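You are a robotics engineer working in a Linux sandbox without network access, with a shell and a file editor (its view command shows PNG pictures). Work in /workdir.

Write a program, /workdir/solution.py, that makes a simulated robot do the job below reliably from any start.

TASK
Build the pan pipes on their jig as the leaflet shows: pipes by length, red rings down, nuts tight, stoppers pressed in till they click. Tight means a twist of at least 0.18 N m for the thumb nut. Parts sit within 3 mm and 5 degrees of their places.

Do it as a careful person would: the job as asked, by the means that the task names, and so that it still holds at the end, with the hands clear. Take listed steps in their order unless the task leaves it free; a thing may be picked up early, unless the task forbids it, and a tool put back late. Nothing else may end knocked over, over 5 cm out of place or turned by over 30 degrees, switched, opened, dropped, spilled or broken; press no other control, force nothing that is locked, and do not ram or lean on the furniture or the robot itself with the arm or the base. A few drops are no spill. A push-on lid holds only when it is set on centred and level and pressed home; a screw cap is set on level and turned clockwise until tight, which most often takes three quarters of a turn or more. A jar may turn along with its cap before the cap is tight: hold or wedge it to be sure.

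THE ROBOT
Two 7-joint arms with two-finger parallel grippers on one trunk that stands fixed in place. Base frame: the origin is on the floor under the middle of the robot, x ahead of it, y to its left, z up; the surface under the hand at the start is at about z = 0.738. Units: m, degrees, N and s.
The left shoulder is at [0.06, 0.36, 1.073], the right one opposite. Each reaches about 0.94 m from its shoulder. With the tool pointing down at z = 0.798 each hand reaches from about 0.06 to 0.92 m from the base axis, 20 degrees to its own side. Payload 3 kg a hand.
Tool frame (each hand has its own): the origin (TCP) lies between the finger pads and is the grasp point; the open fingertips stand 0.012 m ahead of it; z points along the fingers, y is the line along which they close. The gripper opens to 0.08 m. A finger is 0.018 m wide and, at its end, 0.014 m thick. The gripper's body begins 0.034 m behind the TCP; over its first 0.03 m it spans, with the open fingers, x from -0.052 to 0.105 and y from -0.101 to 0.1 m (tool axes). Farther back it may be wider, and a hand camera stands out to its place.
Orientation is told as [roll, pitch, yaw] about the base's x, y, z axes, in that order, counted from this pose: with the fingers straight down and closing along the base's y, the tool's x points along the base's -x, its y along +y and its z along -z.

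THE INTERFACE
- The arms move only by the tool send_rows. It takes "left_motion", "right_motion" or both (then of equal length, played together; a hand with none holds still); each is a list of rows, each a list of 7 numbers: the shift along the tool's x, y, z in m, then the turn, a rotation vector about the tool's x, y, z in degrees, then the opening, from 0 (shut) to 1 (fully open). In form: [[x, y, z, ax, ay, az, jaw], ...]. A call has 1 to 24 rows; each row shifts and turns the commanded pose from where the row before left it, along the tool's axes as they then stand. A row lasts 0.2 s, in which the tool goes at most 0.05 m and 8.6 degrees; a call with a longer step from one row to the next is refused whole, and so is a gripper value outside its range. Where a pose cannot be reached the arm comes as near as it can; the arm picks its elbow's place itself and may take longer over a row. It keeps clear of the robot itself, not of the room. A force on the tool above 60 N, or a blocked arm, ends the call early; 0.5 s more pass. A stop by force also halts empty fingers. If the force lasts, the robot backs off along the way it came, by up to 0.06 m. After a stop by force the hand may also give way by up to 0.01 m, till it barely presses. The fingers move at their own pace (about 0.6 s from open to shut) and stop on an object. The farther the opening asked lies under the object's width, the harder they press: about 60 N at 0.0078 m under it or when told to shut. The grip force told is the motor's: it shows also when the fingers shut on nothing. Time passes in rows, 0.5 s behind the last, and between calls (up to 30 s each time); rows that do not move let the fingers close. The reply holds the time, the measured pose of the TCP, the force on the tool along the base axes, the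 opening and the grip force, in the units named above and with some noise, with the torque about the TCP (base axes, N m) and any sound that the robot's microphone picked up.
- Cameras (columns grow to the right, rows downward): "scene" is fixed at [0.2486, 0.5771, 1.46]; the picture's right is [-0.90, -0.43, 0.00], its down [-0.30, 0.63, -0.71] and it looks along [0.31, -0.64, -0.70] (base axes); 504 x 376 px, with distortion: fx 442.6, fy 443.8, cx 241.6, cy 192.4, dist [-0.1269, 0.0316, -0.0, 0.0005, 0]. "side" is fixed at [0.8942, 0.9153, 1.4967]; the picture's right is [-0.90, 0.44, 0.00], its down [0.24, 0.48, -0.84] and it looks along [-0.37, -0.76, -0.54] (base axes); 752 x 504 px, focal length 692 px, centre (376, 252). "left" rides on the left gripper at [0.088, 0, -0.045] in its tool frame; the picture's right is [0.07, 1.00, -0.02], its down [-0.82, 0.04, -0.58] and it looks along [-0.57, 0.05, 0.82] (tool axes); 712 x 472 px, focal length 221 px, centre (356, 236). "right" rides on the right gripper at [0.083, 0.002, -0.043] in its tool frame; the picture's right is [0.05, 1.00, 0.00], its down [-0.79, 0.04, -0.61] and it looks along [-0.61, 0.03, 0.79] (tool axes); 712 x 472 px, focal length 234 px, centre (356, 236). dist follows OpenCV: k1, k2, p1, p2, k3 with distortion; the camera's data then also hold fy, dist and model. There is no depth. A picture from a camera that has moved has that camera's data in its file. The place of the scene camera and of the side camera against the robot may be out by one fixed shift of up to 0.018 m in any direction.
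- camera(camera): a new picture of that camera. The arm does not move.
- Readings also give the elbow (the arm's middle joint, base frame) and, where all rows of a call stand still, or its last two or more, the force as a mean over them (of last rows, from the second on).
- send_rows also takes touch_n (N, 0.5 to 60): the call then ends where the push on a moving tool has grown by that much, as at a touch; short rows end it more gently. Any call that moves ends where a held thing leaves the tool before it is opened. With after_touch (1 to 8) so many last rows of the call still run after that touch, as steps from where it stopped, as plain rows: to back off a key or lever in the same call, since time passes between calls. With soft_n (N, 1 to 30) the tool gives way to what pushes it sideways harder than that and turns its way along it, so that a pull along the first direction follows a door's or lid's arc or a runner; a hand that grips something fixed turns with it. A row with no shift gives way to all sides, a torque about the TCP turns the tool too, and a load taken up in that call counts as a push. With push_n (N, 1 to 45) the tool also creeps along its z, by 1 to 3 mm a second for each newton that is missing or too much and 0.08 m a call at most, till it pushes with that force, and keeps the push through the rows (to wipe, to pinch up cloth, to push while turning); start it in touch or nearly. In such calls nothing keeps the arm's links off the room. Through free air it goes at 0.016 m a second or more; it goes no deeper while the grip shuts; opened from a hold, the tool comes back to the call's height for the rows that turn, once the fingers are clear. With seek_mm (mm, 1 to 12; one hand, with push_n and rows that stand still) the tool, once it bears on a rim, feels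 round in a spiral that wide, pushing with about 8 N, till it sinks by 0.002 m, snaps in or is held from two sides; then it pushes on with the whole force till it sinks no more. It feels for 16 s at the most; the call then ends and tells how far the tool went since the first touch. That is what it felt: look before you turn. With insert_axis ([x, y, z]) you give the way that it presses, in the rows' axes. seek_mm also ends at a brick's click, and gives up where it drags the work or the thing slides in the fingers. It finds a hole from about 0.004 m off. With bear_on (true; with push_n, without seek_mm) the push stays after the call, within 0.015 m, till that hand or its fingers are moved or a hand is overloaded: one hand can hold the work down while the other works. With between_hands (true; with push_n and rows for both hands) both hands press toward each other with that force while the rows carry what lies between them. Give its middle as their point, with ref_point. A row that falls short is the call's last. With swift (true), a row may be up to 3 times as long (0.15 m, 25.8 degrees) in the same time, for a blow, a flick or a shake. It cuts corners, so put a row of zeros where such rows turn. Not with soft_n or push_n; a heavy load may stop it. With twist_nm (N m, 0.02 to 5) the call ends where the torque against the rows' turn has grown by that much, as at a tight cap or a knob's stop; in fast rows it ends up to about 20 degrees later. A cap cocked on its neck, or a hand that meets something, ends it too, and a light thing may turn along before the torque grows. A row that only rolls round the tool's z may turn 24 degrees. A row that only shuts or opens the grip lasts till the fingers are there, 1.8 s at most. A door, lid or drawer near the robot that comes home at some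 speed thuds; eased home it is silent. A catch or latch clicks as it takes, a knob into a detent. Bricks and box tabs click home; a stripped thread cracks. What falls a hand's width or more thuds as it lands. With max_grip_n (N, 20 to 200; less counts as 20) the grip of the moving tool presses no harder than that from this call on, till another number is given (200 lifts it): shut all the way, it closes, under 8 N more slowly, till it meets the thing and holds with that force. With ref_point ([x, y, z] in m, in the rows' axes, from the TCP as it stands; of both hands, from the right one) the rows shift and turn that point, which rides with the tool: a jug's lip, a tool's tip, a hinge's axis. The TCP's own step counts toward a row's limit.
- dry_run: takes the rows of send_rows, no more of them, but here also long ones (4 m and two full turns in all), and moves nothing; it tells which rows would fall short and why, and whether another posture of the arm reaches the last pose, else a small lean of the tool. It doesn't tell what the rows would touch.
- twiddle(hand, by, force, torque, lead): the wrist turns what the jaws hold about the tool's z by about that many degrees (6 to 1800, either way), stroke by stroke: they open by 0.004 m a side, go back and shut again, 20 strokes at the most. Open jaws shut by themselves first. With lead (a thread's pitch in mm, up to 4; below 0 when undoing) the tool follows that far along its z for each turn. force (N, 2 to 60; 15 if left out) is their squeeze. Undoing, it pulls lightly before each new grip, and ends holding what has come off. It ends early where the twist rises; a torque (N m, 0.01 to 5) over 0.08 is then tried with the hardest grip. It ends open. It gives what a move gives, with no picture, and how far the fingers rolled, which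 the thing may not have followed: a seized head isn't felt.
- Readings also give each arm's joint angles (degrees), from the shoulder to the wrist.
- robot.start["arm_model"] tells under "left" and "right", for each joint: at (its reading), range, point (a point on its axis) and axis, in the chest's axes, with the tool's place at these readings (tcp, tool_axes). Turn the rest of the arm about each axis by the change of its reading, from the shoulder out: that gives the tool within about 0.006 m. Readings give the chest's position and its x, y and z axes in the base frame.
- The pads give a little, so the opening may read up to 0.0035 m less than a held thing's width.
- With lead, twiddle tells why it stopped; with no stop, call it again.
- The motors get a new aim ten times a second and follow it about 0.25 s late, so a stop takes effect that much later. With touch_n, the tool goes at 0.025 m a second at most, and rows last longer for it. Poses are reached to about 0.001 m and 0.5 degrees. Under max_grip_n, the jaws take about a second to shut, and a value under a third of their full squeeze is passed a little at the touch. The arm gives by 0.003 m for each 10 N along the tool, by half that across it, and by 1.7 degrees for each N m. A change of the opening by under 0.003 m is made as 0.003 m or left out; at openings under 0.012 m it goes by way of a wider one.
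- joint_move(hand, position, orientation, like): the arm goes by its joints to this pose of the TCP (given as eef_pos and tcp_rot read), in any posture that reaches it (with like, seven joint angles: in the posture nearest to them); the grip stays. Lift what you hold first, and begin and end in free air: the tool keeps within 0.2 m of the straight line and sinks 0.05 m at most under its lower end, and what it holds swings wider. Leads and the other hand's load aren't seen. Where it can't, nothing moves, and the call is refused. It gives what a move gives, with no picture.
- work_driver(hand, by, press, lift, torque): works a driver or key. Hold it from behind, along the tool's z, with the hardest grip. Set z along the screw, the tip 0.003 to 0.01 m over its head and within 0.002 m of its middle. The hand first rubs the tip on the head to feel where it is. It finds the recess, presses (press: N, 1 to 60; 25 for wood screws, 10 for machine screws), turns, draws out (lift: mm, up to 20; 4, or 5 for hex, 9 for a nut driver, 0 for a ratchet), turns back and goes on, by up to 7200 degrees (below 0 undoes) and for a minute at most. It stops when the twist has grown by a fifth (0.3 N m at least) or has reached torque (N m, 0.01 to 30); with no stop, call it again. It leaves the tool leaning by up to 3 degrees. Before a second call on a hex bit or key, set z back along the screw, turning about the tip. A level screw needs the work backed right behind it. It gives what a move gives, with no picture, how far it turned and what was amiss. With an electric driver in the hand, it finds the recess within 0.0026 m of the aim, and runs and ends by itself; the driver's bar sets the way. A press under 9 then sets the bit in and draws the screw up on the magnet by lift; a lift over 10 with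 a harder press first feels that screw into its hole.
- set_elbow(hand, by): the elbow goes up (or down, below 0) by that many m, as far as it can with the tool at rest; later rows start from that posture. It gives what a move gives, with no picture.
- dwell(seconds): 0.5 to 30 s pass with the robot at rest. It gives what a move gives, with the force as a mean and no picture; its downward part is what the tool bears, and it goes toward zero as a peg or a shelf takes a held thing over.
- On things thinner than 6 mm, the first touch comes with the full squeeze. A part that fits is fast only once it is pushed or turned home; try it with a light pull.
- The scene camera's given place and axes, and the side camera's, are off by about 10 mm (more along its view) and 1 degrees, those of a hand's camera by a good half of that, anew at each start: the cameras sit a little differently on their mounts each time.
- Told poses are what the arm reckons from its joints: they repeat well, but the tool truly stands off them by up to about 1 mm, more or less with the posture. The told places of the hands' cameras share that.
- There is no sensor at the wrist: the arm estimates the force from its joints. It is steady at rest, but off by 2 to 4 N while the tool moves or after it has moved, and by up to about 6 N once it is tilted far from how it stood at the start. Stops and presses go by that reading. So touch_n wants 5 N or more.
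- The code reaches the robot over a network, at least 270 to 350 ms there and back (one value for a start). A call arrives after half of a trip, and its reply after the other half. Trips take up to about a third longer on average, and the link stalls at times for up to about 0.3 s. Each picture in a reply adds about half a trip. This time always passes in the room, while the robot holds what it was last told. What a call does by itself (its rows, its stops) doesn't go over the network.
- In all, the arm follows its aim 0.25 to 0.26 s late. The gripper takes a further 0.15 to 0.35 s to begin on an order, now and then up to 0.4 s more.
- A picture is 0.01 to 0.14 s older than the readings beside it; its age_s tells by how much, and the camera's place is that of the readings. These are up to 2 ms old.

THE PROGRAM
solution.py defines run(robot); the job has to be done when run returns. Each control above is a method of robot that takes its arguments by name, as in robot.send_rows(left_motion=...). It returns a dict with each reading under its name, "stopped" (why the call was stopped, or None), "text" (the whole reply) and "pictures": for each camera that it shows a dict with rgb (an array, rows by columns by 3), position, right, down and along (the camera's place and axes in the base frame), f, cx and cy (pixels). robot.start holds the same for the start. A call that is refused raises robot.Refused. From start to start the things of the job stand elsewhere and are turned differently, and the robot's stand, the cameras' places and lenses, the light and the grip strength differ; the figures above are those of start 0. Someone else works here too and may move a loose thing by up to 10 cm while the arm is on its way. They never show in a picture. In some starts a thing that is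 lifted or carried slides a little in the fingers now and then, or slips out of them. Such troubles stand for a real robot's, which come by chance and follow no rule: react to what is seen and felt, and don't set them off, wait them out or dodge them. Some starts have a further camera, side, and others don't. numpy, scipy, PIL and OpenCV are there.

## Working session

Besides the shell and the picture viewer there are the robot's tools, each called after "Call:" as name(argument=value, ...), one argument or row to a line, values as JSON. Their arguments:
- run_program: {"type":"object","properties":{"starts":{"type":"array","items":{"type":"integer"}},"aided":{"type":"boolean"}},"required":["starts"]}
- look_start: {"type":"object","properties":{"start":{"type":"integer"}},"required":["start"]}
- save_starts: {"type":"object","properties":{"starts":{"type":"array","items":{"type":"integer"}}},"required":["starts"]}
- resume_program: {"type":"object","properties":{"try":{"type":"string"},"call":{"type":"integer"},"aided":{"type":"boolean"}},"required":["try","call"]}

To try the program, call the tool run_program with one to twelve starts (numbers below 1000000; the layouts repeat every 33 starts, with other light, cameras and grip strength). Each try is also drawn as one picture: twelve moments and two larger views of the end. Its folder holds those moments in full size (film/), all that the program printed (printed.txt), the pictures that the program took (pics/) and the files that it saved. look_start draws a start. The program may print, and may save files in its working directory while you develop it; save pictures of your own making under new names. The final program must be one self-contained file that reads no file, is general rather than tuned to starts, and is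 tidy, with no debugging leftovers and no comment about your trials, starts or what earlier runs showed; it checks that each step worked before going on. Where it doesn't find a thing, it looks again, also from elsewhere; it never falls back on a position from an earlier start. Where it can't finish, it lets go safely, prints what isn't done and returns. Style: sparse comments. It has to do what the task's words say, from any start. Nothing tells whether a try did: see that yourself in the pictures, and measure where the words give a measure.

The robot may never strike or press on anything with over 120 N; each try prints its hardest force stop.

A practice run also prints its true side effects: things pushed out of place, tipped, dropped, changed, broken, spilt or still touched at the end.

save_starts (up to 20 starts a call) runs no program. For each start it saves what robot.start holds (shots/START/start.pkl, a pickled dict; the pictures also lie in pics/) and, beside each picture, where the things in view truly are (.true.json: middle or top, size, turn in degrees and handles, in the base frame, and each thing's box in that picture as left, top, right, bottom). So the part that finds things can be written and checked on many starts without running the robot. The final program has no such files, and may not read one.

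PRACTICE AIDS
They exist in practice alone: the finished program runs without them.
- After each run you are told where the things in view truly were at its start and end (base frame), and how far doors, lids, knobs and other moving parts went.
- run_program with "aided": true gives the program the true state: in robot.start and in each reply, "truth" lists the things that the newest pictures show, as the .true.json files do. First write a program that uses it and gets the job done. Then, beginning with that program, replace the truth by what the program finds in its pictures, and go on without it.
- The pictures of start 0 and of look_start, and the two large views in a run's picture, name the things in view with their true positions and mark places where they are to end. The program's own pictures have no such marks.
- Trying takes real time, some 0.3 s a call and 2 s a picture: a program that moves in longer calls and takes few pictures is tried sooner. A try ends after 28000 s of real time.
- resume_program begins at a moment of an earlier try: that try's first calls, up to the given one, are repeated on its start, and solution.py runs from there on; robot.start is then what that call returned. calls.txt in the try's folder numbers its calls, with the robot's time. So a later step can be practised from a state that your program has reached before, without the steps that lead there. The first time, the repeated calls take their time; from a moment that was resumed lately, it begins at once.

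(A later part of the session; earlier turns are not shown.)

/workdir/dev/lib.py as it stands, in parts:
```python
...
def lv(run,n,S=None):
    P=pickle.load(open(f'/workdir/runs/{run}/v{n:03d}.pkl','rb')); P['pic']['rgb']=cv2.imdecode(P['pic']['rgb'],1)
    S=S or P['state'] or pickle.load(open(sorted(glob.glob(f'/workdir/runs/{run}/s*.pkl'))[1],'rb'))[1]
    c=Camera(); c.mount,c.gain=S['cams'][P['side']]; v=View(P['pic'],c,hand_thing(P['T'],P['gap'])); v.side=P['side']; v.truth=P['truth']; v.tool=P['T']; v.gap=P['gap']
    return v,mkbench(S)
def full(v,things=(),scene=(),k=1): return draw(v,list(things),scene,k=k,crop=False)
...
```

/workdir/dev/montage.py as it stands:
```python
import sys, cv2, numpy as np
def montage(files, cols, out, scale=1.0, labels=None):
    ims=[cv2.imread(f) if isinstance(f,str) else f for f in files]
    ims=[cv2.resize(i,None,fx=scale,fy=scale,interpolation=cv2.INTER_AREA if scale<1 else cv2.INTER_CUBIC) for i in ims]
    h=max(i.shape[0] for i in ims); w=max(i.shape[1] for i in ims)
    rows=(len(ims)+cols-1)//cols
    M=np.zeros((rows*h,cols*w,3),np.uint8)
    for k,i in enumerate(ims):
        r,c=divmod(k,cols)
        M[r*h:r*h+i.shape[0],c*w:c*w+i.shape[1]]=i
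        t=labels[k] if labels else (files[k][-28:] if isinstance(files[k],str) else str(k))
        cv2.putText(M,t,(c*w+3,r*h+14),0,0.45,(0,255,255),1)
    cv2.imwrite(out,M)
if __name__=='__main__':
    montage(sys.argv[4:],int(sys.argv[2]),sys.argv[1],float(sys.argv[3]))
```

```bash
cd /workdir/dev; export OMP_NUM_THREADS=1; ./dr '026_*' -a | cut -c1-230; ./lg 026_start5 110 200 | grep "PLAN\|work moved\|load moved\|follow_load" | cut -c1-170;  grep -h "work moved" ../runs/026_start{11,13,16,18,19}/log.txt | awk '{print $(NF)}' | head -0; for s in 11 13 16 18 19; do grep "work moved" ../runs/026_start$s/log.txt | head -5 | tr -s ' ' | cut -d' ' -f6- | tr '\n' ' '; echo; done
```

```text
== 026_start11 965.0 #488 END real 1475s
#88 plain band [-54,-40,109]: v026 pla@[-64,-37,5]y-3t0 c8r:pip c34r:pla c6
#303 left nut [130,-103,130]: c10 !nut does not go in')
== 026_start13 2597.1 #1353 END real 3003s
#56 post band [-26,-7,51]: v019*** pos@[-12,-45,21]y-1t76 c26r:pos c9 GONE pos@[158,80,34]y7t0 c9
#137 plain band [-68,-25,52]: v034 pla@[-73,-26,9]y-0t0 c19 !plain band is not held as planned' c24 GONE v040 pla@[-72,-28,8]y0t0 c31
#221 right nut [167,-23,166]: v049 nut@[152,-30,6]y0t0 c8 GONE v052 nut@[151,-30,6]y0t0 c9 GONE v055 nut@[151,-30,6]y0t0 c11 GONE v058 nut@[151,-30,6]y0t0 c14 GONE v061 c17 GONE v064 c19 GONE v067 c21 GONE v070 c26 GONE v073 c26
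#495 left nut: !nut could not be taken') v108 nut@[152,-30,6]y0t0 c9 GONE v111 nut@[151,-31,6]y0t0 c17 GONE v114 nut@[151,-31,6]y0t0 c13 GONE v117 nut@[73,4,16]y0t0 c13 GONE v120 c17 GONE v123 c14 GONE v126 c15 GONE v129 c18 GONE 
#678 pipe 2 REAL: v155* pip@[290,-140,90]y0t0 c25
#706 pipe 2 REAL: v159********* None !no pipe 2 is within reach') !SKIP
#1027 stop 4 [-20,23,160]: v218 sto@[-20,21,11]y0t0 c7
#1200 stop 7 [-136,-65,195]: v240********* c18r:sto c12 c17
== 026_start16 918.1 #371 END real 1233s
#81 plain band [-95,2,54]: v025*** pla@[-110,41,9]y0t103 c28r:pla c6 GONE v032*** pla@[163,49,14]y-1t90 c19r:pla c8 GONE v039*** pla@[164,46,13]y-0t78 c25r:pla c11 GONE v046*** pla@[-1,49,14]y0t89 c56r:pla !row 1 steps farther tha
== 026_start18 2654.5 #1236 END real 3303s
#55 post band [71,-21,55]: v019*** pos@[78,-10,39]y-5t15 c19
#115 plain band [-49,34,54]: v031 pla@[-66,42,9]y-7t2 c14
#261 left nut [141,-72,171]: v046*** nut@[145,-9,6]y0t0 None !no nut is within reach') !SKIP
#572 stop 1 [106,-55,312]: v100 sto@[208,-61,8]y23t93 c23
#651 stop 2 [27,-40,288]: v109 sto@[-108,-47,8]y-73t93 c17r:sto c13
#848 stop 5: !right arm was stopped: stopped in  c23r:sto c16
#882 stop 5 [-150,-37,230]: v133 sto@[-141,-37,8]y-108t93 c21r:sto c18 c21r:sto !grip missed stopper') v139********* sto@[-232,46,8]y-178t93 c24r:sto c19
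#1167 stop 8 [-147,-10,190]: v171 sto@[-47,-13,8]y128t93 c48r:sto c14
== 026_start19 2278.4 #1147 END real 2969s
#570 stop 1 REAL: v082********* sto@[-37,-25,11]y-81t180 c10
#692 stop 3 [-154,-16,134]: v101 sto@[-138,-39,8]y15t93 c12r:sto c15 c15
#896 stop 6 [-112,-79,211]: v127********* c27r:sto c15
#999 stop 7: !fingers were stopped on way to sto c48r:sto c16
#1037 stop 7 [-224,37,146]: v149* sto@[-223,29,11]y-81t180 v151******* c23r:sto c20
#1139 stop 8: !no stopper is within reach') None !no stopper is within reach') !SKIP
== 026_start5 530.7 #242 END real 682s
#88 plain band [-71,-22,110]: v026 pla@[-68,-43,7]y0t0 c45r:pla c6 c11 !jig is not where it was') c14 !jig is not where it was') v039********* c16 !jig is not where it was') !SKIP
[(('nut', 'SKIP'), 1), (('nut', 'ok'), 2), (('nut:', 'SKIP'), 1), (('pipe', 'SKIP'), 1), (('pipe', 'ok'), 1), (('plai', 'SKIP'), 2), (('plai', 'ok'), 3), (('post', 'ok'), 2), (('stop', 'SKIP'), 1), (('stop', 'ok'), 12)]
 271.0 #118 PLAN 0s ('left', 'plain band', 1, 'cost 6', 'at', [-0.0, 69.0, 14.0], '[493.2 22.5 774.2 | -94.0 0.0 0.0]', 'open 40.4', 'build', '[662.5 9.5 831.2 | -94.1 0.
 275.2 #121 PLAN 1s ('left', 'plain band', 1, 'cost 11', 'at', [0.0, 63.0, 9.0], '[498.4 22.5 772.7 | -95.1 -0.2 0.0]', 'open 40.4', 'build', '[662.5 9.5 834.3 | -94.1 0.
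 296.4 #135 look v032 left follow_load
 296.4 #135 load moved [-0.69 0.74 -0.36 -0.12 -0.28 0.1 ] tip [-0.76 0.77 -0.36] score [0.27 0.27] 
 296.4 #135 work moved True [-0.72 0.06 0.1 0. 0. -0.32] 0.76 
 301.4 #138 look v033 left follow_load
 301.4 #138 load moved [ 0.47 0.02 -0.27 0.17 0.32 -0.03] tip [ 0.55 -0.02 -0.27] score [0.26 0.26] 
 301.4 #138 work moved True [-0.02 -0.01 -0. 0. 0. 0. ] 0.76 
 323.5 #147 look v034 left follow_load
 323.5 #147 load moved [1.07 0.32 0.12 0.59 0.71 0.23] tip [1.24 0.17 0.13] score [0.28 0.28] 
 329.9 #151 look v035 left follow_load
 329.9 #151 load moved [ 0.2 0.09 0.27 0.44 0.04 -0.07] tip [ 0.22 -0.02 0.28] score [0.28 0.29] 
 329.9 #151 work moved False [ 0. 0. 0. 0. 0. -0.] 0.24 
 329.9 #151 work moved False [ 0. -0. 0. 0. 0. -0.] 0.27 
 361.6 #164 PLAN 1s ('right', 'plain band', 1, 'cost 14', 'at', [0.0, 63.0, 7.0], '[498.6 22.2 771.2 | 85.1 -0.3 -0.0]', 'open 40.4', 'build', '[662.3 11.2 834.4 | 85.9 0
 388.7 #179 look v038 right follow_load
 388.7 #179 load moved [ 0.01 -0.97 0.43 -0.15 -0.05 0.41] tip [-0. -0.92 0.43] score [0.32 0.32] 
 388.7 #179 work moved False [ 0. -0. 0. 0. 0. -0.] 0.28 
 388.7 #179 work moved False [-0. 0. 0. 0. 0. -0.] 0.29 
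True [-1. -0.33 0. 0. 0. 0.01] 0.57  True [ 1. -0.41 0. 0. 0. 0.02] 0.43  True [0.03 0.26 0. 0. 0. 0.11] 0.42  True [ 0.21 -1.03 1.21 0. 0. 0.07] 0.80  True [-0.31 0.28 -0.03 0. 0. -0.01] 0.81  
True [-0.22 -0.23 0. 0. 0. -0.02] 0.67  True [-0.34 0.53 0. 0. 0. 0.19] 0.53  True [-0.07 -0.46 0. 0. 0. -0.2 ] 0.53  True [ 0.82 -0.61 -0.1 0. 0. -0.31] 0.81  True [-0. -0.02 -0. 0. 0. -0.01] 0.81  
True [-0.79 -0.13 0. 0. 0. 0.01] 0.63  True [-0.15 0.12 0. 0. 0. 0.03] 0.42  True [-0. 0.02 0. 0. 0. 0.01] 0.46  True [ 0.7 -0.43 0.65 0. 0. 0.08] 0.77  True [ 0. -0. -0. 0. 0. 0.] 0.77  
True [-0.18 0.1 -0. 0. 0. -0.03] 0.62  True [ 0.26 -0.43 0. 0. 0. -0.19] 0.53  True [ 0.07 -0.65 0. 0. 0. 0.28] 0.54  True [ 0.24 -0.3 -0.16 0. 0. -0.18] 0.81  True [-0.01 -0.01 -0.01 0. 0. -0. ] 0.81  
True [-0.5 -0.17 0. 0. 0. 0.01] 0.60  True [ 0.48 0.05 0. 0. 0. -0.01] 0.41  True [0.03 0.17 0. 0. 0. 0.06] 0.40  True [-0.12 4.45 0.14 0. 0. -0.27] 0.78  True [-0.11 0.1 0.05 0. 0. 0. ] 0.78  
```

```bash
cd /workdir/dev; export OMP_NUM_THREADS=1; sed -n '60,90p' lib.py; cat > sv <<'E'
#!/usr/bin/env python3
# sv COLS RUN:view ... : views with loose and held things drawn (state of the next view if RUN:view+)
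from lib import *
ims=[]
for a in sys.argv[2:]:
    run,n=a.split(':'); k=int(n.strip('+')); v,b=lv(run,k)
    if '+' in n: b=lv(run,k+1)[1]; b.held=[]
    im=full(v,b.loose+b.held,b.things)[20:452,106:606]; ims.append(cv2.resize(im,None,fx=.8,fy=.8,interpolation=cv2.INTER_AREA))
montage(ims,int(sys.argv[1]),'m.png')
E
chmod +x sv; ./sv 3 026_start5:29 026_start5:31 026_start5:32 026_start16:30 026_start16:31 026_start13:37; ./lg 026_start16 98 112 a | cut -c1-180
```

```text
    c=Camera(); c.mount,c.gain=S['cams'][P['side']]; v=View(P['pic'],c,hand_thing(P['T'],P['gap'])); v.side=P['side']; v.truth=P['truth']; v.tool=P['T']; v.gap=P['gap']
    return v,mkbench(S)
def full(v,things=(),scene=(),k=1): return draw(v,list(things),scene,k=k,crop=False)
import re
def looks(run,who,step=''):
    out=[];cur=''
    for l in open(f'/workdir/runs/{run}/log.txt'):
        if ' STEP ' in l: cur=l
        m=re.search(r'look v(\d+) \w+ '+who,l)
        if m and step in cur: out.append(int(m[1]))
    return out
def truths(v): return v.truth['things'] if isinstance(v.truth,dict) else v.truth
def crop(v,p,things=(),scene=(),r=45,k=3):
    c=v.project(np.array(p)[None])[0].astype(int)
    im=cv2.copyMakeBorder(cv2.rotate(full(v,things,scene,k=k),cv2.ROTATE_180),*[r*k]*4,cv2.BORDER_CONSTANT)
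    return cv2.rotate(im[c[1]*k:(c[1]+2*r)*k,c[0]*k:(c[0]+2*r)*k],cv2.ROTATE_180)
 224.9 #99 . r 14 [ 670.8 -123.3 1008.2] [-0.1, 30.1, 0.0] F [-0.4, 1.3, 0.5] Tz 0.01 gap 80.0 0.0 
 224.9 #100 look v028 right look_at
 224.9 #100 search [] missing ['plain band']
 224.9 #100 FOUND plain band [-110, 41, 9] yaw 0 tilt 103
 224.9 #100 search [] missing []
 224.9 #100 PLAN 9s ('right', 'plain band', 0, 'cost 28', 'at', [-110.0, 41.0, 9.0], '[543.3 -298.4 768.7 | 82.3 -0.1 13.4]', 'open 23.7', 'rest', '[550.4 -21.1 779.8 | 82.2 0.0 -3
 255.8 #102 . r 20 [ 570.7 -302.1 884. ] [82.3, -0.2, 13.4] F [-0.5, 0.7, 0.2] Tz 0.05 gap 24.0 0.1 
 255.8 #103 look v029 right observe
 259.7 #105 . r 9 [ 550.9 -299.3 796.5] [82.8, 1.4, 14.2] F [-0.4, 0.5, 0.1] Tz 0.03 gap 24.0 0.0 
 259.7 #106 look v030 right observe
 262.0 #107 . r 4 [ 549.8 -299.4 793.8] [82.8, 1.4, 14.2] F [-1.0, 0.5, 0.2] Tz 0.06 gap 24.0 0.2 
 263.1 #108 . r 1 [ 549.7 -298.5 791.9] [82.8, 1.9, 14.0] F [-1.0, 0.5, -0.3] Tz 0.07 gap 24.0 0.2 
 266.5 #109 . r 13 {'touch_n': 6} [ 544.4 -297.9 769.6] [82.8, 1.9, 14.0] F [0.5, 0.7, 0.3] Tz 0.04 gap 24.0 0.1 
 266.5 #109 descend left -1.9 off [ 0.45 -0.21]
 266.5 #109 reached True [ 0.11 1.96 -0.39 0.79 0.03 -1.83]
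 268.6 #110 . r 3 {'max_grip_n': 50} [ 545.4 -297.6 774. ] [82.9, 1.7, 14.2] F [-0.9, 0.8, 9.1] Tz -0.02 gap 12.2 48.0 
 270.3 #111 . r 4 [ 550.4 -298.9 795.8] [82.9, 1.8, 14.1] F [-0.1, 0.3, -0.5] Tz -0.09 gap 11.2 42.2 
 270.3 #111 picked gap 11.2 of 11.7
```

View /workdir/dev/m.png

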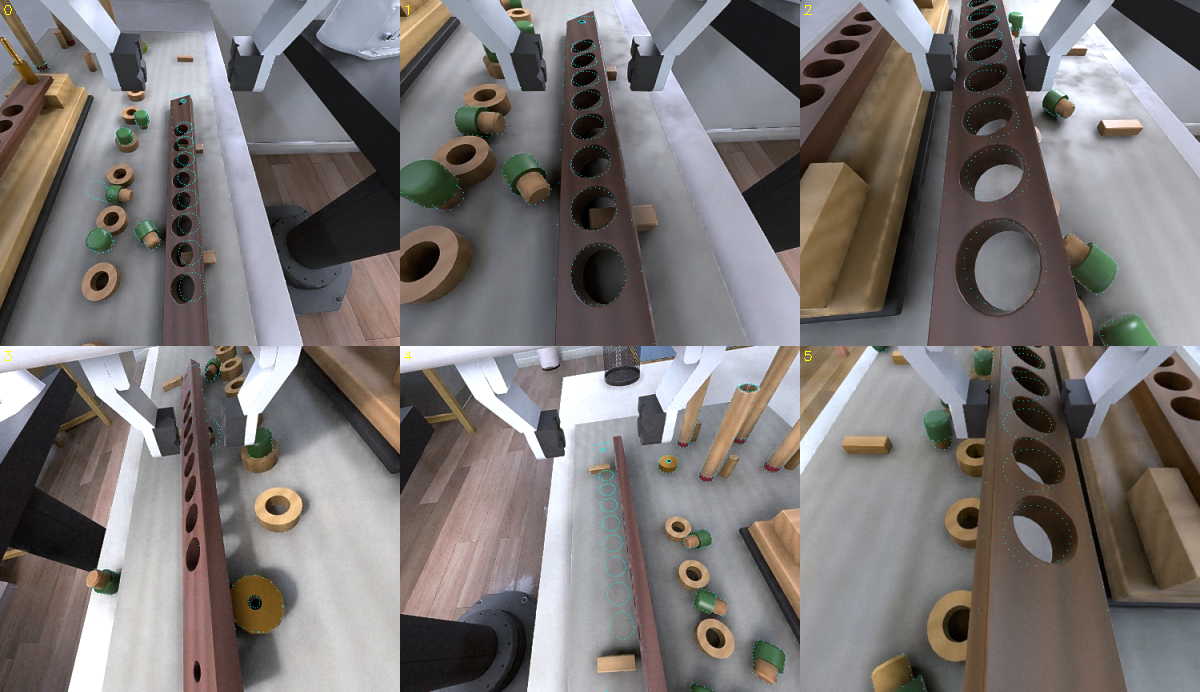

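```bash
cd /workdir/src && wc -l *.py && cat a_geom.py b_vision.py
```

```text
   212 a_geom.py
   253 b_vision.py
   288 c_bench.py
   221 d_arm.py
   305 e_plan.py
   466 f_job.py
   141 z_debug.py
  1886 total
"""Builds the pan pipes on their jig, guided by the two hand cameras. Lengths in mm, angles in degrees."""
import itertools
from collections import namedtuple
from contextlib import suppress
from functools import cached_property, lru_cache, partial

import cv2
import numpy as np
from scipy.optimize import least_squares
from scipy.spatial.transform import Rotation

norm, inv = np.linalg.norm, np.linalg.inv
UP = np.array([0., 0., 1.])
WOOD, GREEN, RED, DULL = range(4)

# Nominal sizes; the kit's scale is measured.
BAND_THICK, POST_X, POST_TOP, COLLAR_TOP = 11.7, 130.5, 55.5, 33.4
JIG_TOP, POCKET_FLOOR, POCKET_TOP = 20.7, 31.8, 38.9
BAND_TOP = POCKET_FLOOR + COLLAR_TOP + BAND_THICK
LEVELS = 0, -10, 10.2, JIG_TOP, POCKET_TOP, POCKET_FLOOR + BAND_THICK, BAND_TOP
NUT_HEIGHT, PIPE_RADIUS, SHANK, STOPPER_HEIGHT = 12.4, 8.3, 9.9, 22.3
HOLES_X = 23.05 * (3.5 - np.arange(8))
RINGS_X = 48. * (3.5 - np.arange(8))
PIPES = {f'pipe {i + 1}': 202.1 * k for i, k in enumerate((1, 8 / 9, 4 / 5, 2 / 3, 3 / 5, 1 / 2, 4 / 9, 2 / 5))}
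KIT = {'post band': 1, 'plain band': 1, 'nut': 2, **dict.fromkeys(PIPES, 1), 'stopper': 8}
# A finger in steps from its tip: half its width, its inner and outer face, and the span along the tool.
FINGER = (9, 0, 14.7, (6, 12.3)), (9, 0, 17, (0, 6)), (9, 0, 20, (-8, 0)), (10, 4, 24, (-19, -8)), (11, 9, 27, (-34, -19))


def box(x, y, z, colour=WOOD):
    return [*((a + b) / 2 for a, b in (x, y, z)), *(abs(a - b) / 2 for a, b in (x, y, z)), False, colour, 0]


def rod(x, y, radius, z, colour=WOOD, flare=0.):
    return [x, y, sum(z) / 2, radius, radius, (z[1] - z[0]) / 2, True, colour, flare]


def make_shapes():
    """Solids (centre, half sizes, round, colour, flare at the foot) and hole mouths (x, y, z, radius) of each kind of thing."""
    band = [box((-144.8, 144.8), (-14.3, 14.3), (0, BAND_THICK), DULL)]
    holes = [(x, 0, BAND_THICK, 8.95) for x in HOLES_X]
    jig, posts = [box((-158.7, 158.7), (-38, 38), (6, JIG_TOP))], []
    pegs = [rod(x, y, 5.7, (0, 26)) for x, y in ((240, -79), (240, -156), (317, -65), (317, -137),
                                                 (-240, -79), (-240, -156), (-317, -69), (-317, -146))]
    for s in (1, -1):
        jig += [box((113.2 * s, 157 * s), (-26.7, 26.7), (JIG_TOP, POCKET_FLOOR)),
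                box((145.3 * s, 157 * s), (-26.7, 26.7), (POCKET_FLOOR, POCKET_TOP))]
        jig += [box((113.2 * s, 145.3 * s), (15 * t, 26.7 * t), (POCKET_FLOOR, POCKET_TOP)) for t in (1, -1)]
        posts += [rod(POST_X * s, 0, 5.75, (BAND_THICK, COLLAR_TOP)), rod(POST_X * s, 0, 2.8, (COLLAR_TOP, POST_TOP))]
        pegs += [box((x * s - 5, x * s + 5), (58, 92), (0, 7.6)) for x in (60.5, 275.5)]
    shapes = {
        'rings': ([rod(x, 0, 12.5, (0, 10.2)) for x in RINGS_X], [(x, 0, 10.2, 6.2) for x in RINGS_X]),
        'pegs': (pegs, []),
        'jig': (jig, []),
        'post band': (band + posts, holes),
        'plain band': (band, holes + [(x, 0, BAND_THICK, 3.15) for x in (POST_X, -POST_X)]),
        'nut': ([rod(0, 0, 11.9, (3.7, NUT_HEIGHT))], [(0, 0, NUT_HEIGHT, 2.5)]),
        'stopper': ([rod(0, 0, 5.85, (.6, SHANK)), rod(0, 0, 7.6, (SHANK, 21.4), GREEN, .6)], []),
    }
    for name, length in PIPES.items():
        shapes[name] = ([rod(0, 0, PIPE_RADIUS, (2, 8.7), RED), rod(0, 0, PIPE_RADIUS, (8.7, length))],
                        [(0, 0, length, 6.45)])
    return {kind: (np.array(solids, float), holes) for kind, (solids, holes) in shapes.items()}


SHAPES = make_shapes()


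def twist(step):
    T = np.eye(4)
    T[:3, :3], T[:3, 3] = cv2.Rodrigues(np.radians(step[3:6]))[0], step[:3]
    return T


def pose(at=(0, 0, 0), yaw=0., pitch=0., roll=0.):
    return twist([*at, 0, 0, yaw]) @ twist([0, 0, 0, 0, pitch, 0]) @ twist([0, 0, 0, roll, 0, 0])


def apply(T, points):
    return np.asarray(points, float) @ T[:3, :3].T + T[:3, 3]


def apart(a, b, shift, turn):
    step = inv(a) @ b
    return norm(step[:3, 3]) > shift or np.trace(step) < 2 + 2 * np.cos(np.radians(turn))


def unit(v):
    return v / (norm(v, axis=-1, keepdims=True) + 1e-12)


def heading(v):
    return np.degrees(np.arctan2(v[1], v[0]))


def wrap(angle):
    return (angle + 180) % 360 - 180


def around(radians):
    return np.stack([np.cos(radians), np.sin(radians), np.zeros_like(radians)], -1)


def spaced(n):
    return (np.arange(n) + .5) / n * 2 - 1


@lru_cache
def surface_points(kind):
    points = []
    for *values, round_, _, _ in SHAPES[kind][0]:
        centre, half = np.reshape(values, (2, 3))
        x, y, z = (np.linspace(-h, h, int(h / 3) + 2) for h in half)
        if round_:
            rim = np.vstack([around(spaced(max(14, int(2.5 * half[0]))) * np.pi) * half[0], np.zeros(3)])
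            points += [centre + rim + h * UP for h in z]
        else:
            points.append(centre + list(itertools.product(x, y, z[[0, -1] if 'band' in kind else [-1]])))
    return np.vstack(points)


class Thing:
    """A rigid body of boxes and upright cylinders. Its z points up once it is built in, from its lowest face."""

    def __init__(self, kind, T, scale=1., shape=None):
        self.kind, self.T, self.scale = kind, T, scale
        self.solids, self.holes = shape or SHAPES[kind]
        self.height = (self.solids[:, 2] + self.solids[:, 5]).max()
        self.radius = norm(np.abs(self.solids[:, :3] - UP * self.height / 2) + self.solids[:, 3:6], axis=1).max() * scale

    def world(self, points):
        return apply(self.T, np.multiply(points, self.scale))

    def local(self, points):
        return (points - self.T[:3, 3]) @ self.T[:3, :3] / self.scale

    @property
    def middle(self):
        return self.world([0, 0, self.height / 2])

    def cloud(self, swell=1.):
        return self.world(surface_points(self.kind) * [swell, swell, 1])

    def extents(self, carrier):
        """The lower and upper corners of boxes round the solids, with the thing riding on the carrier pose."""
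        T = carrier @ self.T
        centres, halves = apply(T, self.solids[:, :3] * self.scale), self.solids[:, 3:6] @ np.abs(T[:3, :3].T) * self.scale
        return centres - halves, centres + halves

    def distance(self, points):
        x, y, z = np.abs(self.local(points).T.copy()[:, None] - self.solids.T[:3, :, None])
        half_x, half_y, half_z, round_ = self.solids.T[3:7, :, None]
        offset = np.array([np.sqrt(x * x + round_ * y * y) - half_x, np.where(round_, -np.inf, y - half_y), z - half_z])
        return (norm(np.maximum(offset, 0), axis=0) + np.minimum(offset.max(0), 0)).min(0) * self.scale

    def hides(self, eye, points, margin):
        eye = self.local(eye)
        rays = (self.local(points) - eye)[:, None] + 1e-9
        centre, half = self.solids[:, :3] - eye, self.solids[:, 3:6] + margin
        near, far = (centre - half * np.sign(rays)) / rays, (centre + half * np.sign(rays)) / rays
        a, b = (rays[..., :2] ** 2).sum(2), (rays[..., :2] * centre[:, :2]).sum(2)
        root = np.sqrt(np.maximum(b * b - a * ((centre[:, :2] ** 2).sum(1) - half[:, 0] ** 2), 0))
        round_ = self.solids[:, 6] > 0
        near[:, round_, :2], far[:, round_, :2] = ((b - root) / a)[:, round_, None], ((b + root) / a)[:, round_, None]
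        near = near.max(2)
        return ((near < far.min(2)) & (near > 0) & (near < 1)).any(1)

    def outline(self, eye):
        """Points on the edges seen from eye, with the step along the edge, the outward way and the inner colour."""
        e, parts = self.local(eye), []

        def line(middle, half, outward, colour):
            n = int(np.clip(norm(half) / 1.2, 2, 16))
            parts.append(np.hstack([middle + spaced(n)[:, None] * half,
                                    np.tile([*half * 2 / n, *outward, colour], (n, 1))]))

        def arc(centre, radius, middle, span, sign, colour):
            n = int(np.clip(radius * span * 2, 6, 28) if sign < 0 else np.clip(radius * span / 2, 5, 16))
            out = around(middle + spaced(n) * span)
            parts.append(np.hstack([centre + out * radius, np.cross(UP, out) * radius * span * 2 / n, out * sign,
                                    np.full((n, 1), colour)]))

        for *values, round_, colour, flare in self.solids:
            centre, half = np.reshape(values, (2, 3))
            to, axes = e - centre, np.diag(half)
            if round_:
                facing, span = np.arctan2(to[1], to[0]), np.arccos(min(half[0] / norm(to[:2]), .999))
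                for s in (1, -1):
                    out = around(facing + s * span)
                    line(centre + out * (half[0] + flare / 2), axes[2] - out * flare / 2, out, colour)
                    rim = (facing + np.pi, np.pi - span) if to[2] * s > half[2] else (facing, span)
                    arc(centre + s * axes[2], half[0] + flare * (s < 0), *rim, 1, colour)
            else:
                for (i, j, k), s in itertools.product(itertools.permutations(range(3)), (1, -1)):
                    if abs(to[i]) > half[i] and not (to[j] * s > half[j] and j > i):
                        line(centre + np.sign(to[i]) * axes[i] + s * axes[j], axes[k], unit(s * axes[j]), colour)
        for *centre, radius in self.holes:
            if e[2] > centre[2]:
                arc(centre + .12 * UP, radius, 0, np.pi, -1, DULL if 'band' in self.kind else WOOD)
        rows, R = np.vstack(parts), self.T[:3, :3]
        points, along, outward = self.world(rows[:, :3]), rows[:, 3:6] @ R.T, rows[:, 6:9] @ R.T
        keep = (self.distance(points + .4 * outward) > .1) & ~self.hides(eye, points, -.15)
        return points[keep], along[keep], outward[keep], rows[keep, 9].astype(int)


def hand_thing(T, gap):
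    solids = [box((-21, 21), (-102, 102), (-112, -34)), box((-53, -21), (-20, 20), (-112, -42)),
              box((70, 118), (-26, 26), (-90, -44)), box((21, 95), (-22, 22), (-130, -72)),
              box((-33, 33), (-90, 90), (-160, -80)), rod(0, 0, 48, (-290, -112))]
    for s, (half, inner, outer, z) in itertools.product((1, -1), FINGER):
        solids.append(box((-half, half), (s * (gap / 2 + inner), s * (gap / 2 + outer)), z))
    return Thing('hand', T, shape=(np.array(solids, float), []))
def sample(image, uv):
    uv = np.asarray(uv, 'f4')
    values = cv2.remap(image, uv.reshape(-1, uv.shape[-2], 2), None, cv2.INTER_CUBIC)
    return values.reshape(uv.shape[:-1] + image.shape[2:])


def blur(image, sigma):
    return cv2.GaussianBlur(image, (0, 0), sigma)


def slopes(image):
    return cv2.Scharr(image, cv2.CV_32F, 1, 0) / 32, cv2.Scharr(image, cv2.CV_32F, 0, 1) / 32


def ramp(values, low, high):
    return np.clip((values - low) / (high - low), 0, 1)


class Camera:
    """What is learnt about a hand camera: how it truly sits, and its colour cast."""

    def __init__(self):
        self.mount, self.gain = np.eye(4), np.ones(3)


class View:
    def __init__(self, picture, camera, hand):
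        self.rgb, self.f, self.camera, self.carried = np.asarray(picture['rgb']), picture['f'], camera, [hand]
        self.centre = np.array([picture['cx'], picture['cy']]) - .5
        self.told = pose(np.multiply(picture['position'], 1000))
        u, _, vt = np.linalg.svd(np.transpose([picture[axis] for axis in ('right', 'down', 'along')]))
        self.told[:3, :3] = u @ vt

    @property
    def T(self):
        return self.told @ self.camera.mount

    @property
    def eye(self):
        return self.T[:3, 3]

    def project(self, points):
        seen = apply(inv(self.T), points)
        return self.centre + self.f * seen[..., :2] / np.maximum(seen[..., 2:], 1)

    def ray(self, uv):
        xy = (uv - self.centre) / self.f
        return unit(np.concatenate([xy, np.ones_like(xy[..., :1])], -1) @ self.T[:3, :3].T)

    def on_level(self, uv, z):
        ray = self.ray(uv)
        return self.eye + ray * (z - self.eye[2]) / np.minimum(ray[..., 2:], -1e-3)

    def in_line(self, thing, others):
        eye = self.eye
        across = np.eye(3) - np.outer(*[unit(thing.middle - eye)] * 2)
        return [other for other in others if norm(across @ (other.middle - eye)) < thing.radius + other.radius]

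    def shows(self, points, scene=()):
        uv = self.project(points)
        seen = ((uv > 4) & (uv < np.array(self.rgb.shape[1::-1]) - 5)).all(1)
        for thing in (*self.carried, *scene):
            seen[seen] = ~thing.hides(self.eye, points[seen], .8 if thing in self.carried else -.15)
        return seen

    def shows_wood(self, points):
        wood = sample(self.levels[0][1], self.project(points))[:, WOOD]
        return wood.sum() > 3 and (wood - .7) @ self.shows(points) > .5

    @cached_property
    def features(self):
        r, g, b = cv2.split(np.log(blur(self.rgb.astype('f4'), .5) * self.camera.gain.astype('f4') + 20))
        return cv2.merge([(r + g + b) / 3, r - b, 1.5 * (g - r)])

    @cached_property
    def redness(self):
        return np.maximum(-self.features[..., 2] - .2, 0) ** 2

    def tints(self, known):
        """How much each pixel looks like a band's wood and like brass; by half where a known thing may be the cause."""
        shade = np.ones(self.rgb.shape[:2], 'f4')
        for thing in known:
            for solid in thing.solids:
                corners = thing.world(solid[:3] + solid[3:6] * list(itertools.product((1, -1), repeat=3)))
                cv2.fillConvexPoly(shade, cv2.convexHull(self.project(corners).round().astype('i4')), .5)
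        bright, warm, green = cv2.split(self.features)
        wood = ramp(bright, 5.05, 4.85) * ramp(green, -.08, -.16) * ramp(warm, .7, .45)
        return cv2.merge([wood * shade, ramp(warm, .6, 1) * shade])

    @cached_property
    def levels(self):
        """Pyramid of edge direction (as a doubled angle) and of how wood-coloured, green and red each pixel is."""
        gx, gy = slopes(self.features)
        xx, yy, xy = (gx * gx).sum(2), (gy * gy).sum(2), (gx * gy).sum(2)
        strength = cv2.dilate(xx + yy, np.ones((3, 3))) + 3 * np.median(xx + yy) + 1e-4
        _, warm, green = cv2.split(blur(self.features, .6))
        leafy = ramp(np.minimum(green, green + 1.5 * warm), .06, .16)
        colours = [ramp(warm, .04, .14) * ramp(.15 * warm - green, -.03, .05), leafy, ramp(-green, .3, .5), 1 - leafy]
        levels = [(cv2.merge([(xx - yy) / strength, 2 * xy / strength]), cv2.merge(colours))]
        for _ in range(4):
            levels.append(tuple(cv2.pyrDown(image) for image in levels[-1]))
        return levels

    def discs(self, frame, half, *rims):
        """Map, 1.5 mm a cell in the frame's plane, of how well each rim (radius, feature, sign) fits there."""
        to_plane = np.array([[1.5, 0, -half[0]], [0, 1.5, -half[1]], [0, 0, 0], [0, 0, 1]])
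        lens = np.array([[self.f, 0, self.centre[0], 0], [0, self.f, self.centre[1], 0], [0, 0, 1, 0]])
        flat = cv2.warpPerspective(self.features, lens @ inv(self.T) @ frame @ to_plane,
                                   (int(half[0] / .75), int(half[1] / .75)),
                                   flags=cv2.INTER_CUBIC | cv2.WARP_INVERSE_MAP)
        score = 0
        for radius, feature, sign in rims:
            gx, gy = slopes(flat[..., feature])
            size = sign * (np.hypot(gx, gy) + .015)
            y, x = np.mgrid[-12:13, -12:13] * 1.5 + 1e-6
            ring = np.exp(-(np.hypot(x, y) - radius) ** 2 / 1.2)
            ring /= -ring.sum() * np.hypot(x, y) * len(rims)
            score = score + cv2.filter2D(gx / size, -1, ring * x) + cv2.filter2D(gy / size, -1, ring * y)
        return score, (frame @ to_plane)[:3]


class Trace:
    """The outline of a group of things in one view, and how it shifts there under small motions of the group."""

    def __init__(self, group, view, scene, frame=np.eye(4)):
        self.view, parts, self.total = view, [], 1e-9
        for thing in group:
            points, along, outward, colour = thing.outline(view.eye)
            uv = view.project(points)
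            step = view.project(points + along / 10) - uv
            weight = np.minimum(norm(step, axis=1) * 5, 1)
            normal = unit(step[:, ::-1] * [1, -1])
            normal *= np.sign(((view.project(points + outward / 10) - uv) * normal).sum(1))[:, None]
            seen = view.shows(points, view.in_line(thing, {*group, *scene} - {thing}))
            parts.append([a[seen] for a in (points, uv, normal, weight, colour)])
            self.total += weight.sum()
        points, self.uv, self.normal, self.weight, self.colour = map(np.concatenate, zip(*parts))
        arm, axes = points - frame[:3, 3], frame[:3, :3].T
        motions = [*axes, *(np.cross(axis, arm) * np.pi / 180 for axis in axes), arm / 100]
        self.shifts = np.array([view.project(points + m / 10) - self.uv for m in motions], 'f4') * 10
        self.share = self.weight.sum() / self.total

    def match(self, steps=np.zeros((1, 7)), level=0):
        """For each step, the summed weight of outline points that lie on an edge with the right colour inside."""
        if not len(self.uv):
            return np.zeros(len(steps))
        edges, colours = self.view.levels[level]
        uv = (self.uv.astype('f4') + np.tensordot(steps.astype('f4'), self.shifts, 1)) / 2 ** level
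        (nx, ny), normal = self.normal.T, self.normal.astype('f4')
        edge = sample(edges, uv)
        edge = edge[..., 0] * (nx * nx - ny * ny) + edge[..., 1] * 2 * nx * ny
        inner = sample(colours, (uv if level else uv.mean(0, keepdims=True)) - normal * (1 if level else 1.5))
        inner = inner[:, np.arange(len(nx)), self.colour]
        return (np.maximum(edge, 0) * (.15 + .85 * inner)) @ self.weight

    def score(self, level=0):
        return self.match(level=level)[0] / (self.weight.sum() + 2)

    def evidence(self, level=0):
        return self.match(level=level)[0] - .25 * self.weight.sum()


def fit(group, views, spread, scene=(), frame=None, rounds=2):
    """Moves the group onto the edges in the views; spread gives the doubt in x, y, z, their turns and size (%)."""
    random, spread = np.random.default_rng(0), np.array([*spread, 0][:7], float)
    frame = pose(group[0].middle, heading(group[0].T[:3, 0])) if frame is None else frame
    free, done = spread > 0, np.zeros(7)
    for turn in range(rounds):
        traces = [Trace(group, view, scene, frame) for view in views]
        shifts = np.concatenate([trace.shifts for trace in traces], 1).reshape(7, -1)[free]
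        if not shifts.size:
            return 0.
        pixels = shifts @ shifts.T * 2 / shifts.shape[1]
        mean, cov = np.zeros(free.sum()), np.diag(spread[free] ** 2)
        if turn:
            cov = inv(inv(cov) + pixels / 1.5 ** 2)
        for _ in range(16):
            width = np.sqrt(np.trace(cov @ pixels))
            if width < .12:
                break
            steps = np.zeros((60 * free.sum(), 7))
            steps[:, free] = random.multivariate_normal(mean, cov, len(steps))
            level = int(np.clip(np.log2(width / .9), 0, 4))
            scores = sum(trace.match(steps, level) for trace in traces)
            scores *= np.exp(-.004 * (((steps + done)[:, free] / spread[free]) ** 2).sum(1))
            best = steps[np.argsort(-scores)[:len(steps) // 8]][:, free]
            cov = .25 * cov + .75 * (np.atleast_2d(np.cov(best.T)) + .2 * np.outer(*[best.mean(0) - mean] * 2))
            mean = best.mean(0)
        step = np.zeros(7)
        step[free] = mean
        motion, done = frame @ twist(step) @ inv(frame), done + step
        frame = motion @ frame
        for thing in group:
            thing.T, thing.scale = motion @ thing.T, thing.scale * (1 + step[6] / 100)
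    return sum(trace.match(step[None])[0] for trace in traces) / (sum(t.weight.sum() for t in traces) + 2)


def peaks(image, threshold, count):
    rows, columns = np.nonzero((image == cv2.dilate(image, np.ones((7, 7)))) & (image > threshold))
    return np.c_[columns, rows][np.argsort(-image[rows, columns])[:count]].astype(float)


def find_discs(score, to_world, threshold, count):
    return [to_world @ [*peak, 1] for peak in peaks(score, threshold, count)]


def find_rows(score, to_world, places, count):
    """Poses of the best straight rows of discs at the given places, x pointing to the robot's left."""
    wide, found = cv2.dilate(score, np.ones((3, 3))) + score / 4, []
    ways = around(np.radians(np.arange(0, 360, .75)))[:, None, :2]
    for first, stretch in itertools.product(peaks(score, .4, 40), (.94, .96, .98, 1, 1.02, 1.04, 1.06)):
        cells = first + ways * ((places[0] - places) * stretch / 1.5)[:, None]
        totals = sample(wide, cells).mean(1)
        ends = np.c_[cells[totals.argmax(), [0, -1]], [1, 1]] @ to_world.T
        found.append((totals.max(), ends.mean(0), heading(ends[0] - ends[1]) % 180))
    rows = []
    for total, middle, yaw in sorted(found, key=lambda row: -row[0]):
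        if total > .45 and len(rows) < count and all(norm(apply(inv(T), middle) / [10, 1, 1]) > 15 for T in rows):
            rows.append(pose(middle, yaw))
    return rows


def find_blobs(view, image, z, radius, threshold, count):
    pixels = radius * view.f / (view.eye[2] - z)
    return peaks(blur(image, .55 * pixels), threshold, count)


def calibrate(sightings, rings):
    """Finds the camera's mount and the row of rings that explain where the views saw the rings' centres."""
    camera, centres = sightings[0][0].camera, np.array(rings.holes)[:, :3]

    def misses(q):
        camera.mount, rings.T, rings.scale = twist(q), pose(q[6:9], q[9]), q[10] / 100
        return np.concatenate([(view.project(rings.world(centres)) - uv)[seen].ravel() for view, uv, seen in sightings])

    start = np.r_[np.zeros(6), rings.T[:3, 3], heading(rings.T[:3, 0]), 100]
    doubt = np.array([8, 8, 8, .7, .7, .7, 30, 30, 10, 5, 3]) * 5
    best = least_squares(lambda q: np.r_[misses(q), (q - start) / doubt], start, loss='soft_l1', f_scale=.4).x
    return np.sqrt(np.mean(misses(best) ** 2))


def centre_rings(rings, views):
    """Slides the row by whole rings to where most of them are seen."""
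    rows = [Thing('rings', rings.T @ pose([x * rings.scale, 0, 0]), rings.scale) for x in RINGS_X[:5] - RINGS_X[2]]
    rings.T = max(rows, key=lambda row: sum(Trace([row], view, ()).evidence() for view in views)).T


def sight_rings(view, rings, doubt):
    seen = Thing('rings', rings.T, rings.scale)
    fit([seen], [view], (doubt, doubt, doubt / 2, 0, 0, 1))
    score = fit([seen], [view], (1, 1, 2, 0, .7, .4))
    centres = seen.world(np.array(seen.holes)[:, :3])
    return (view, view.project(centres), view.shows(centres)) if score > .4 else None
```

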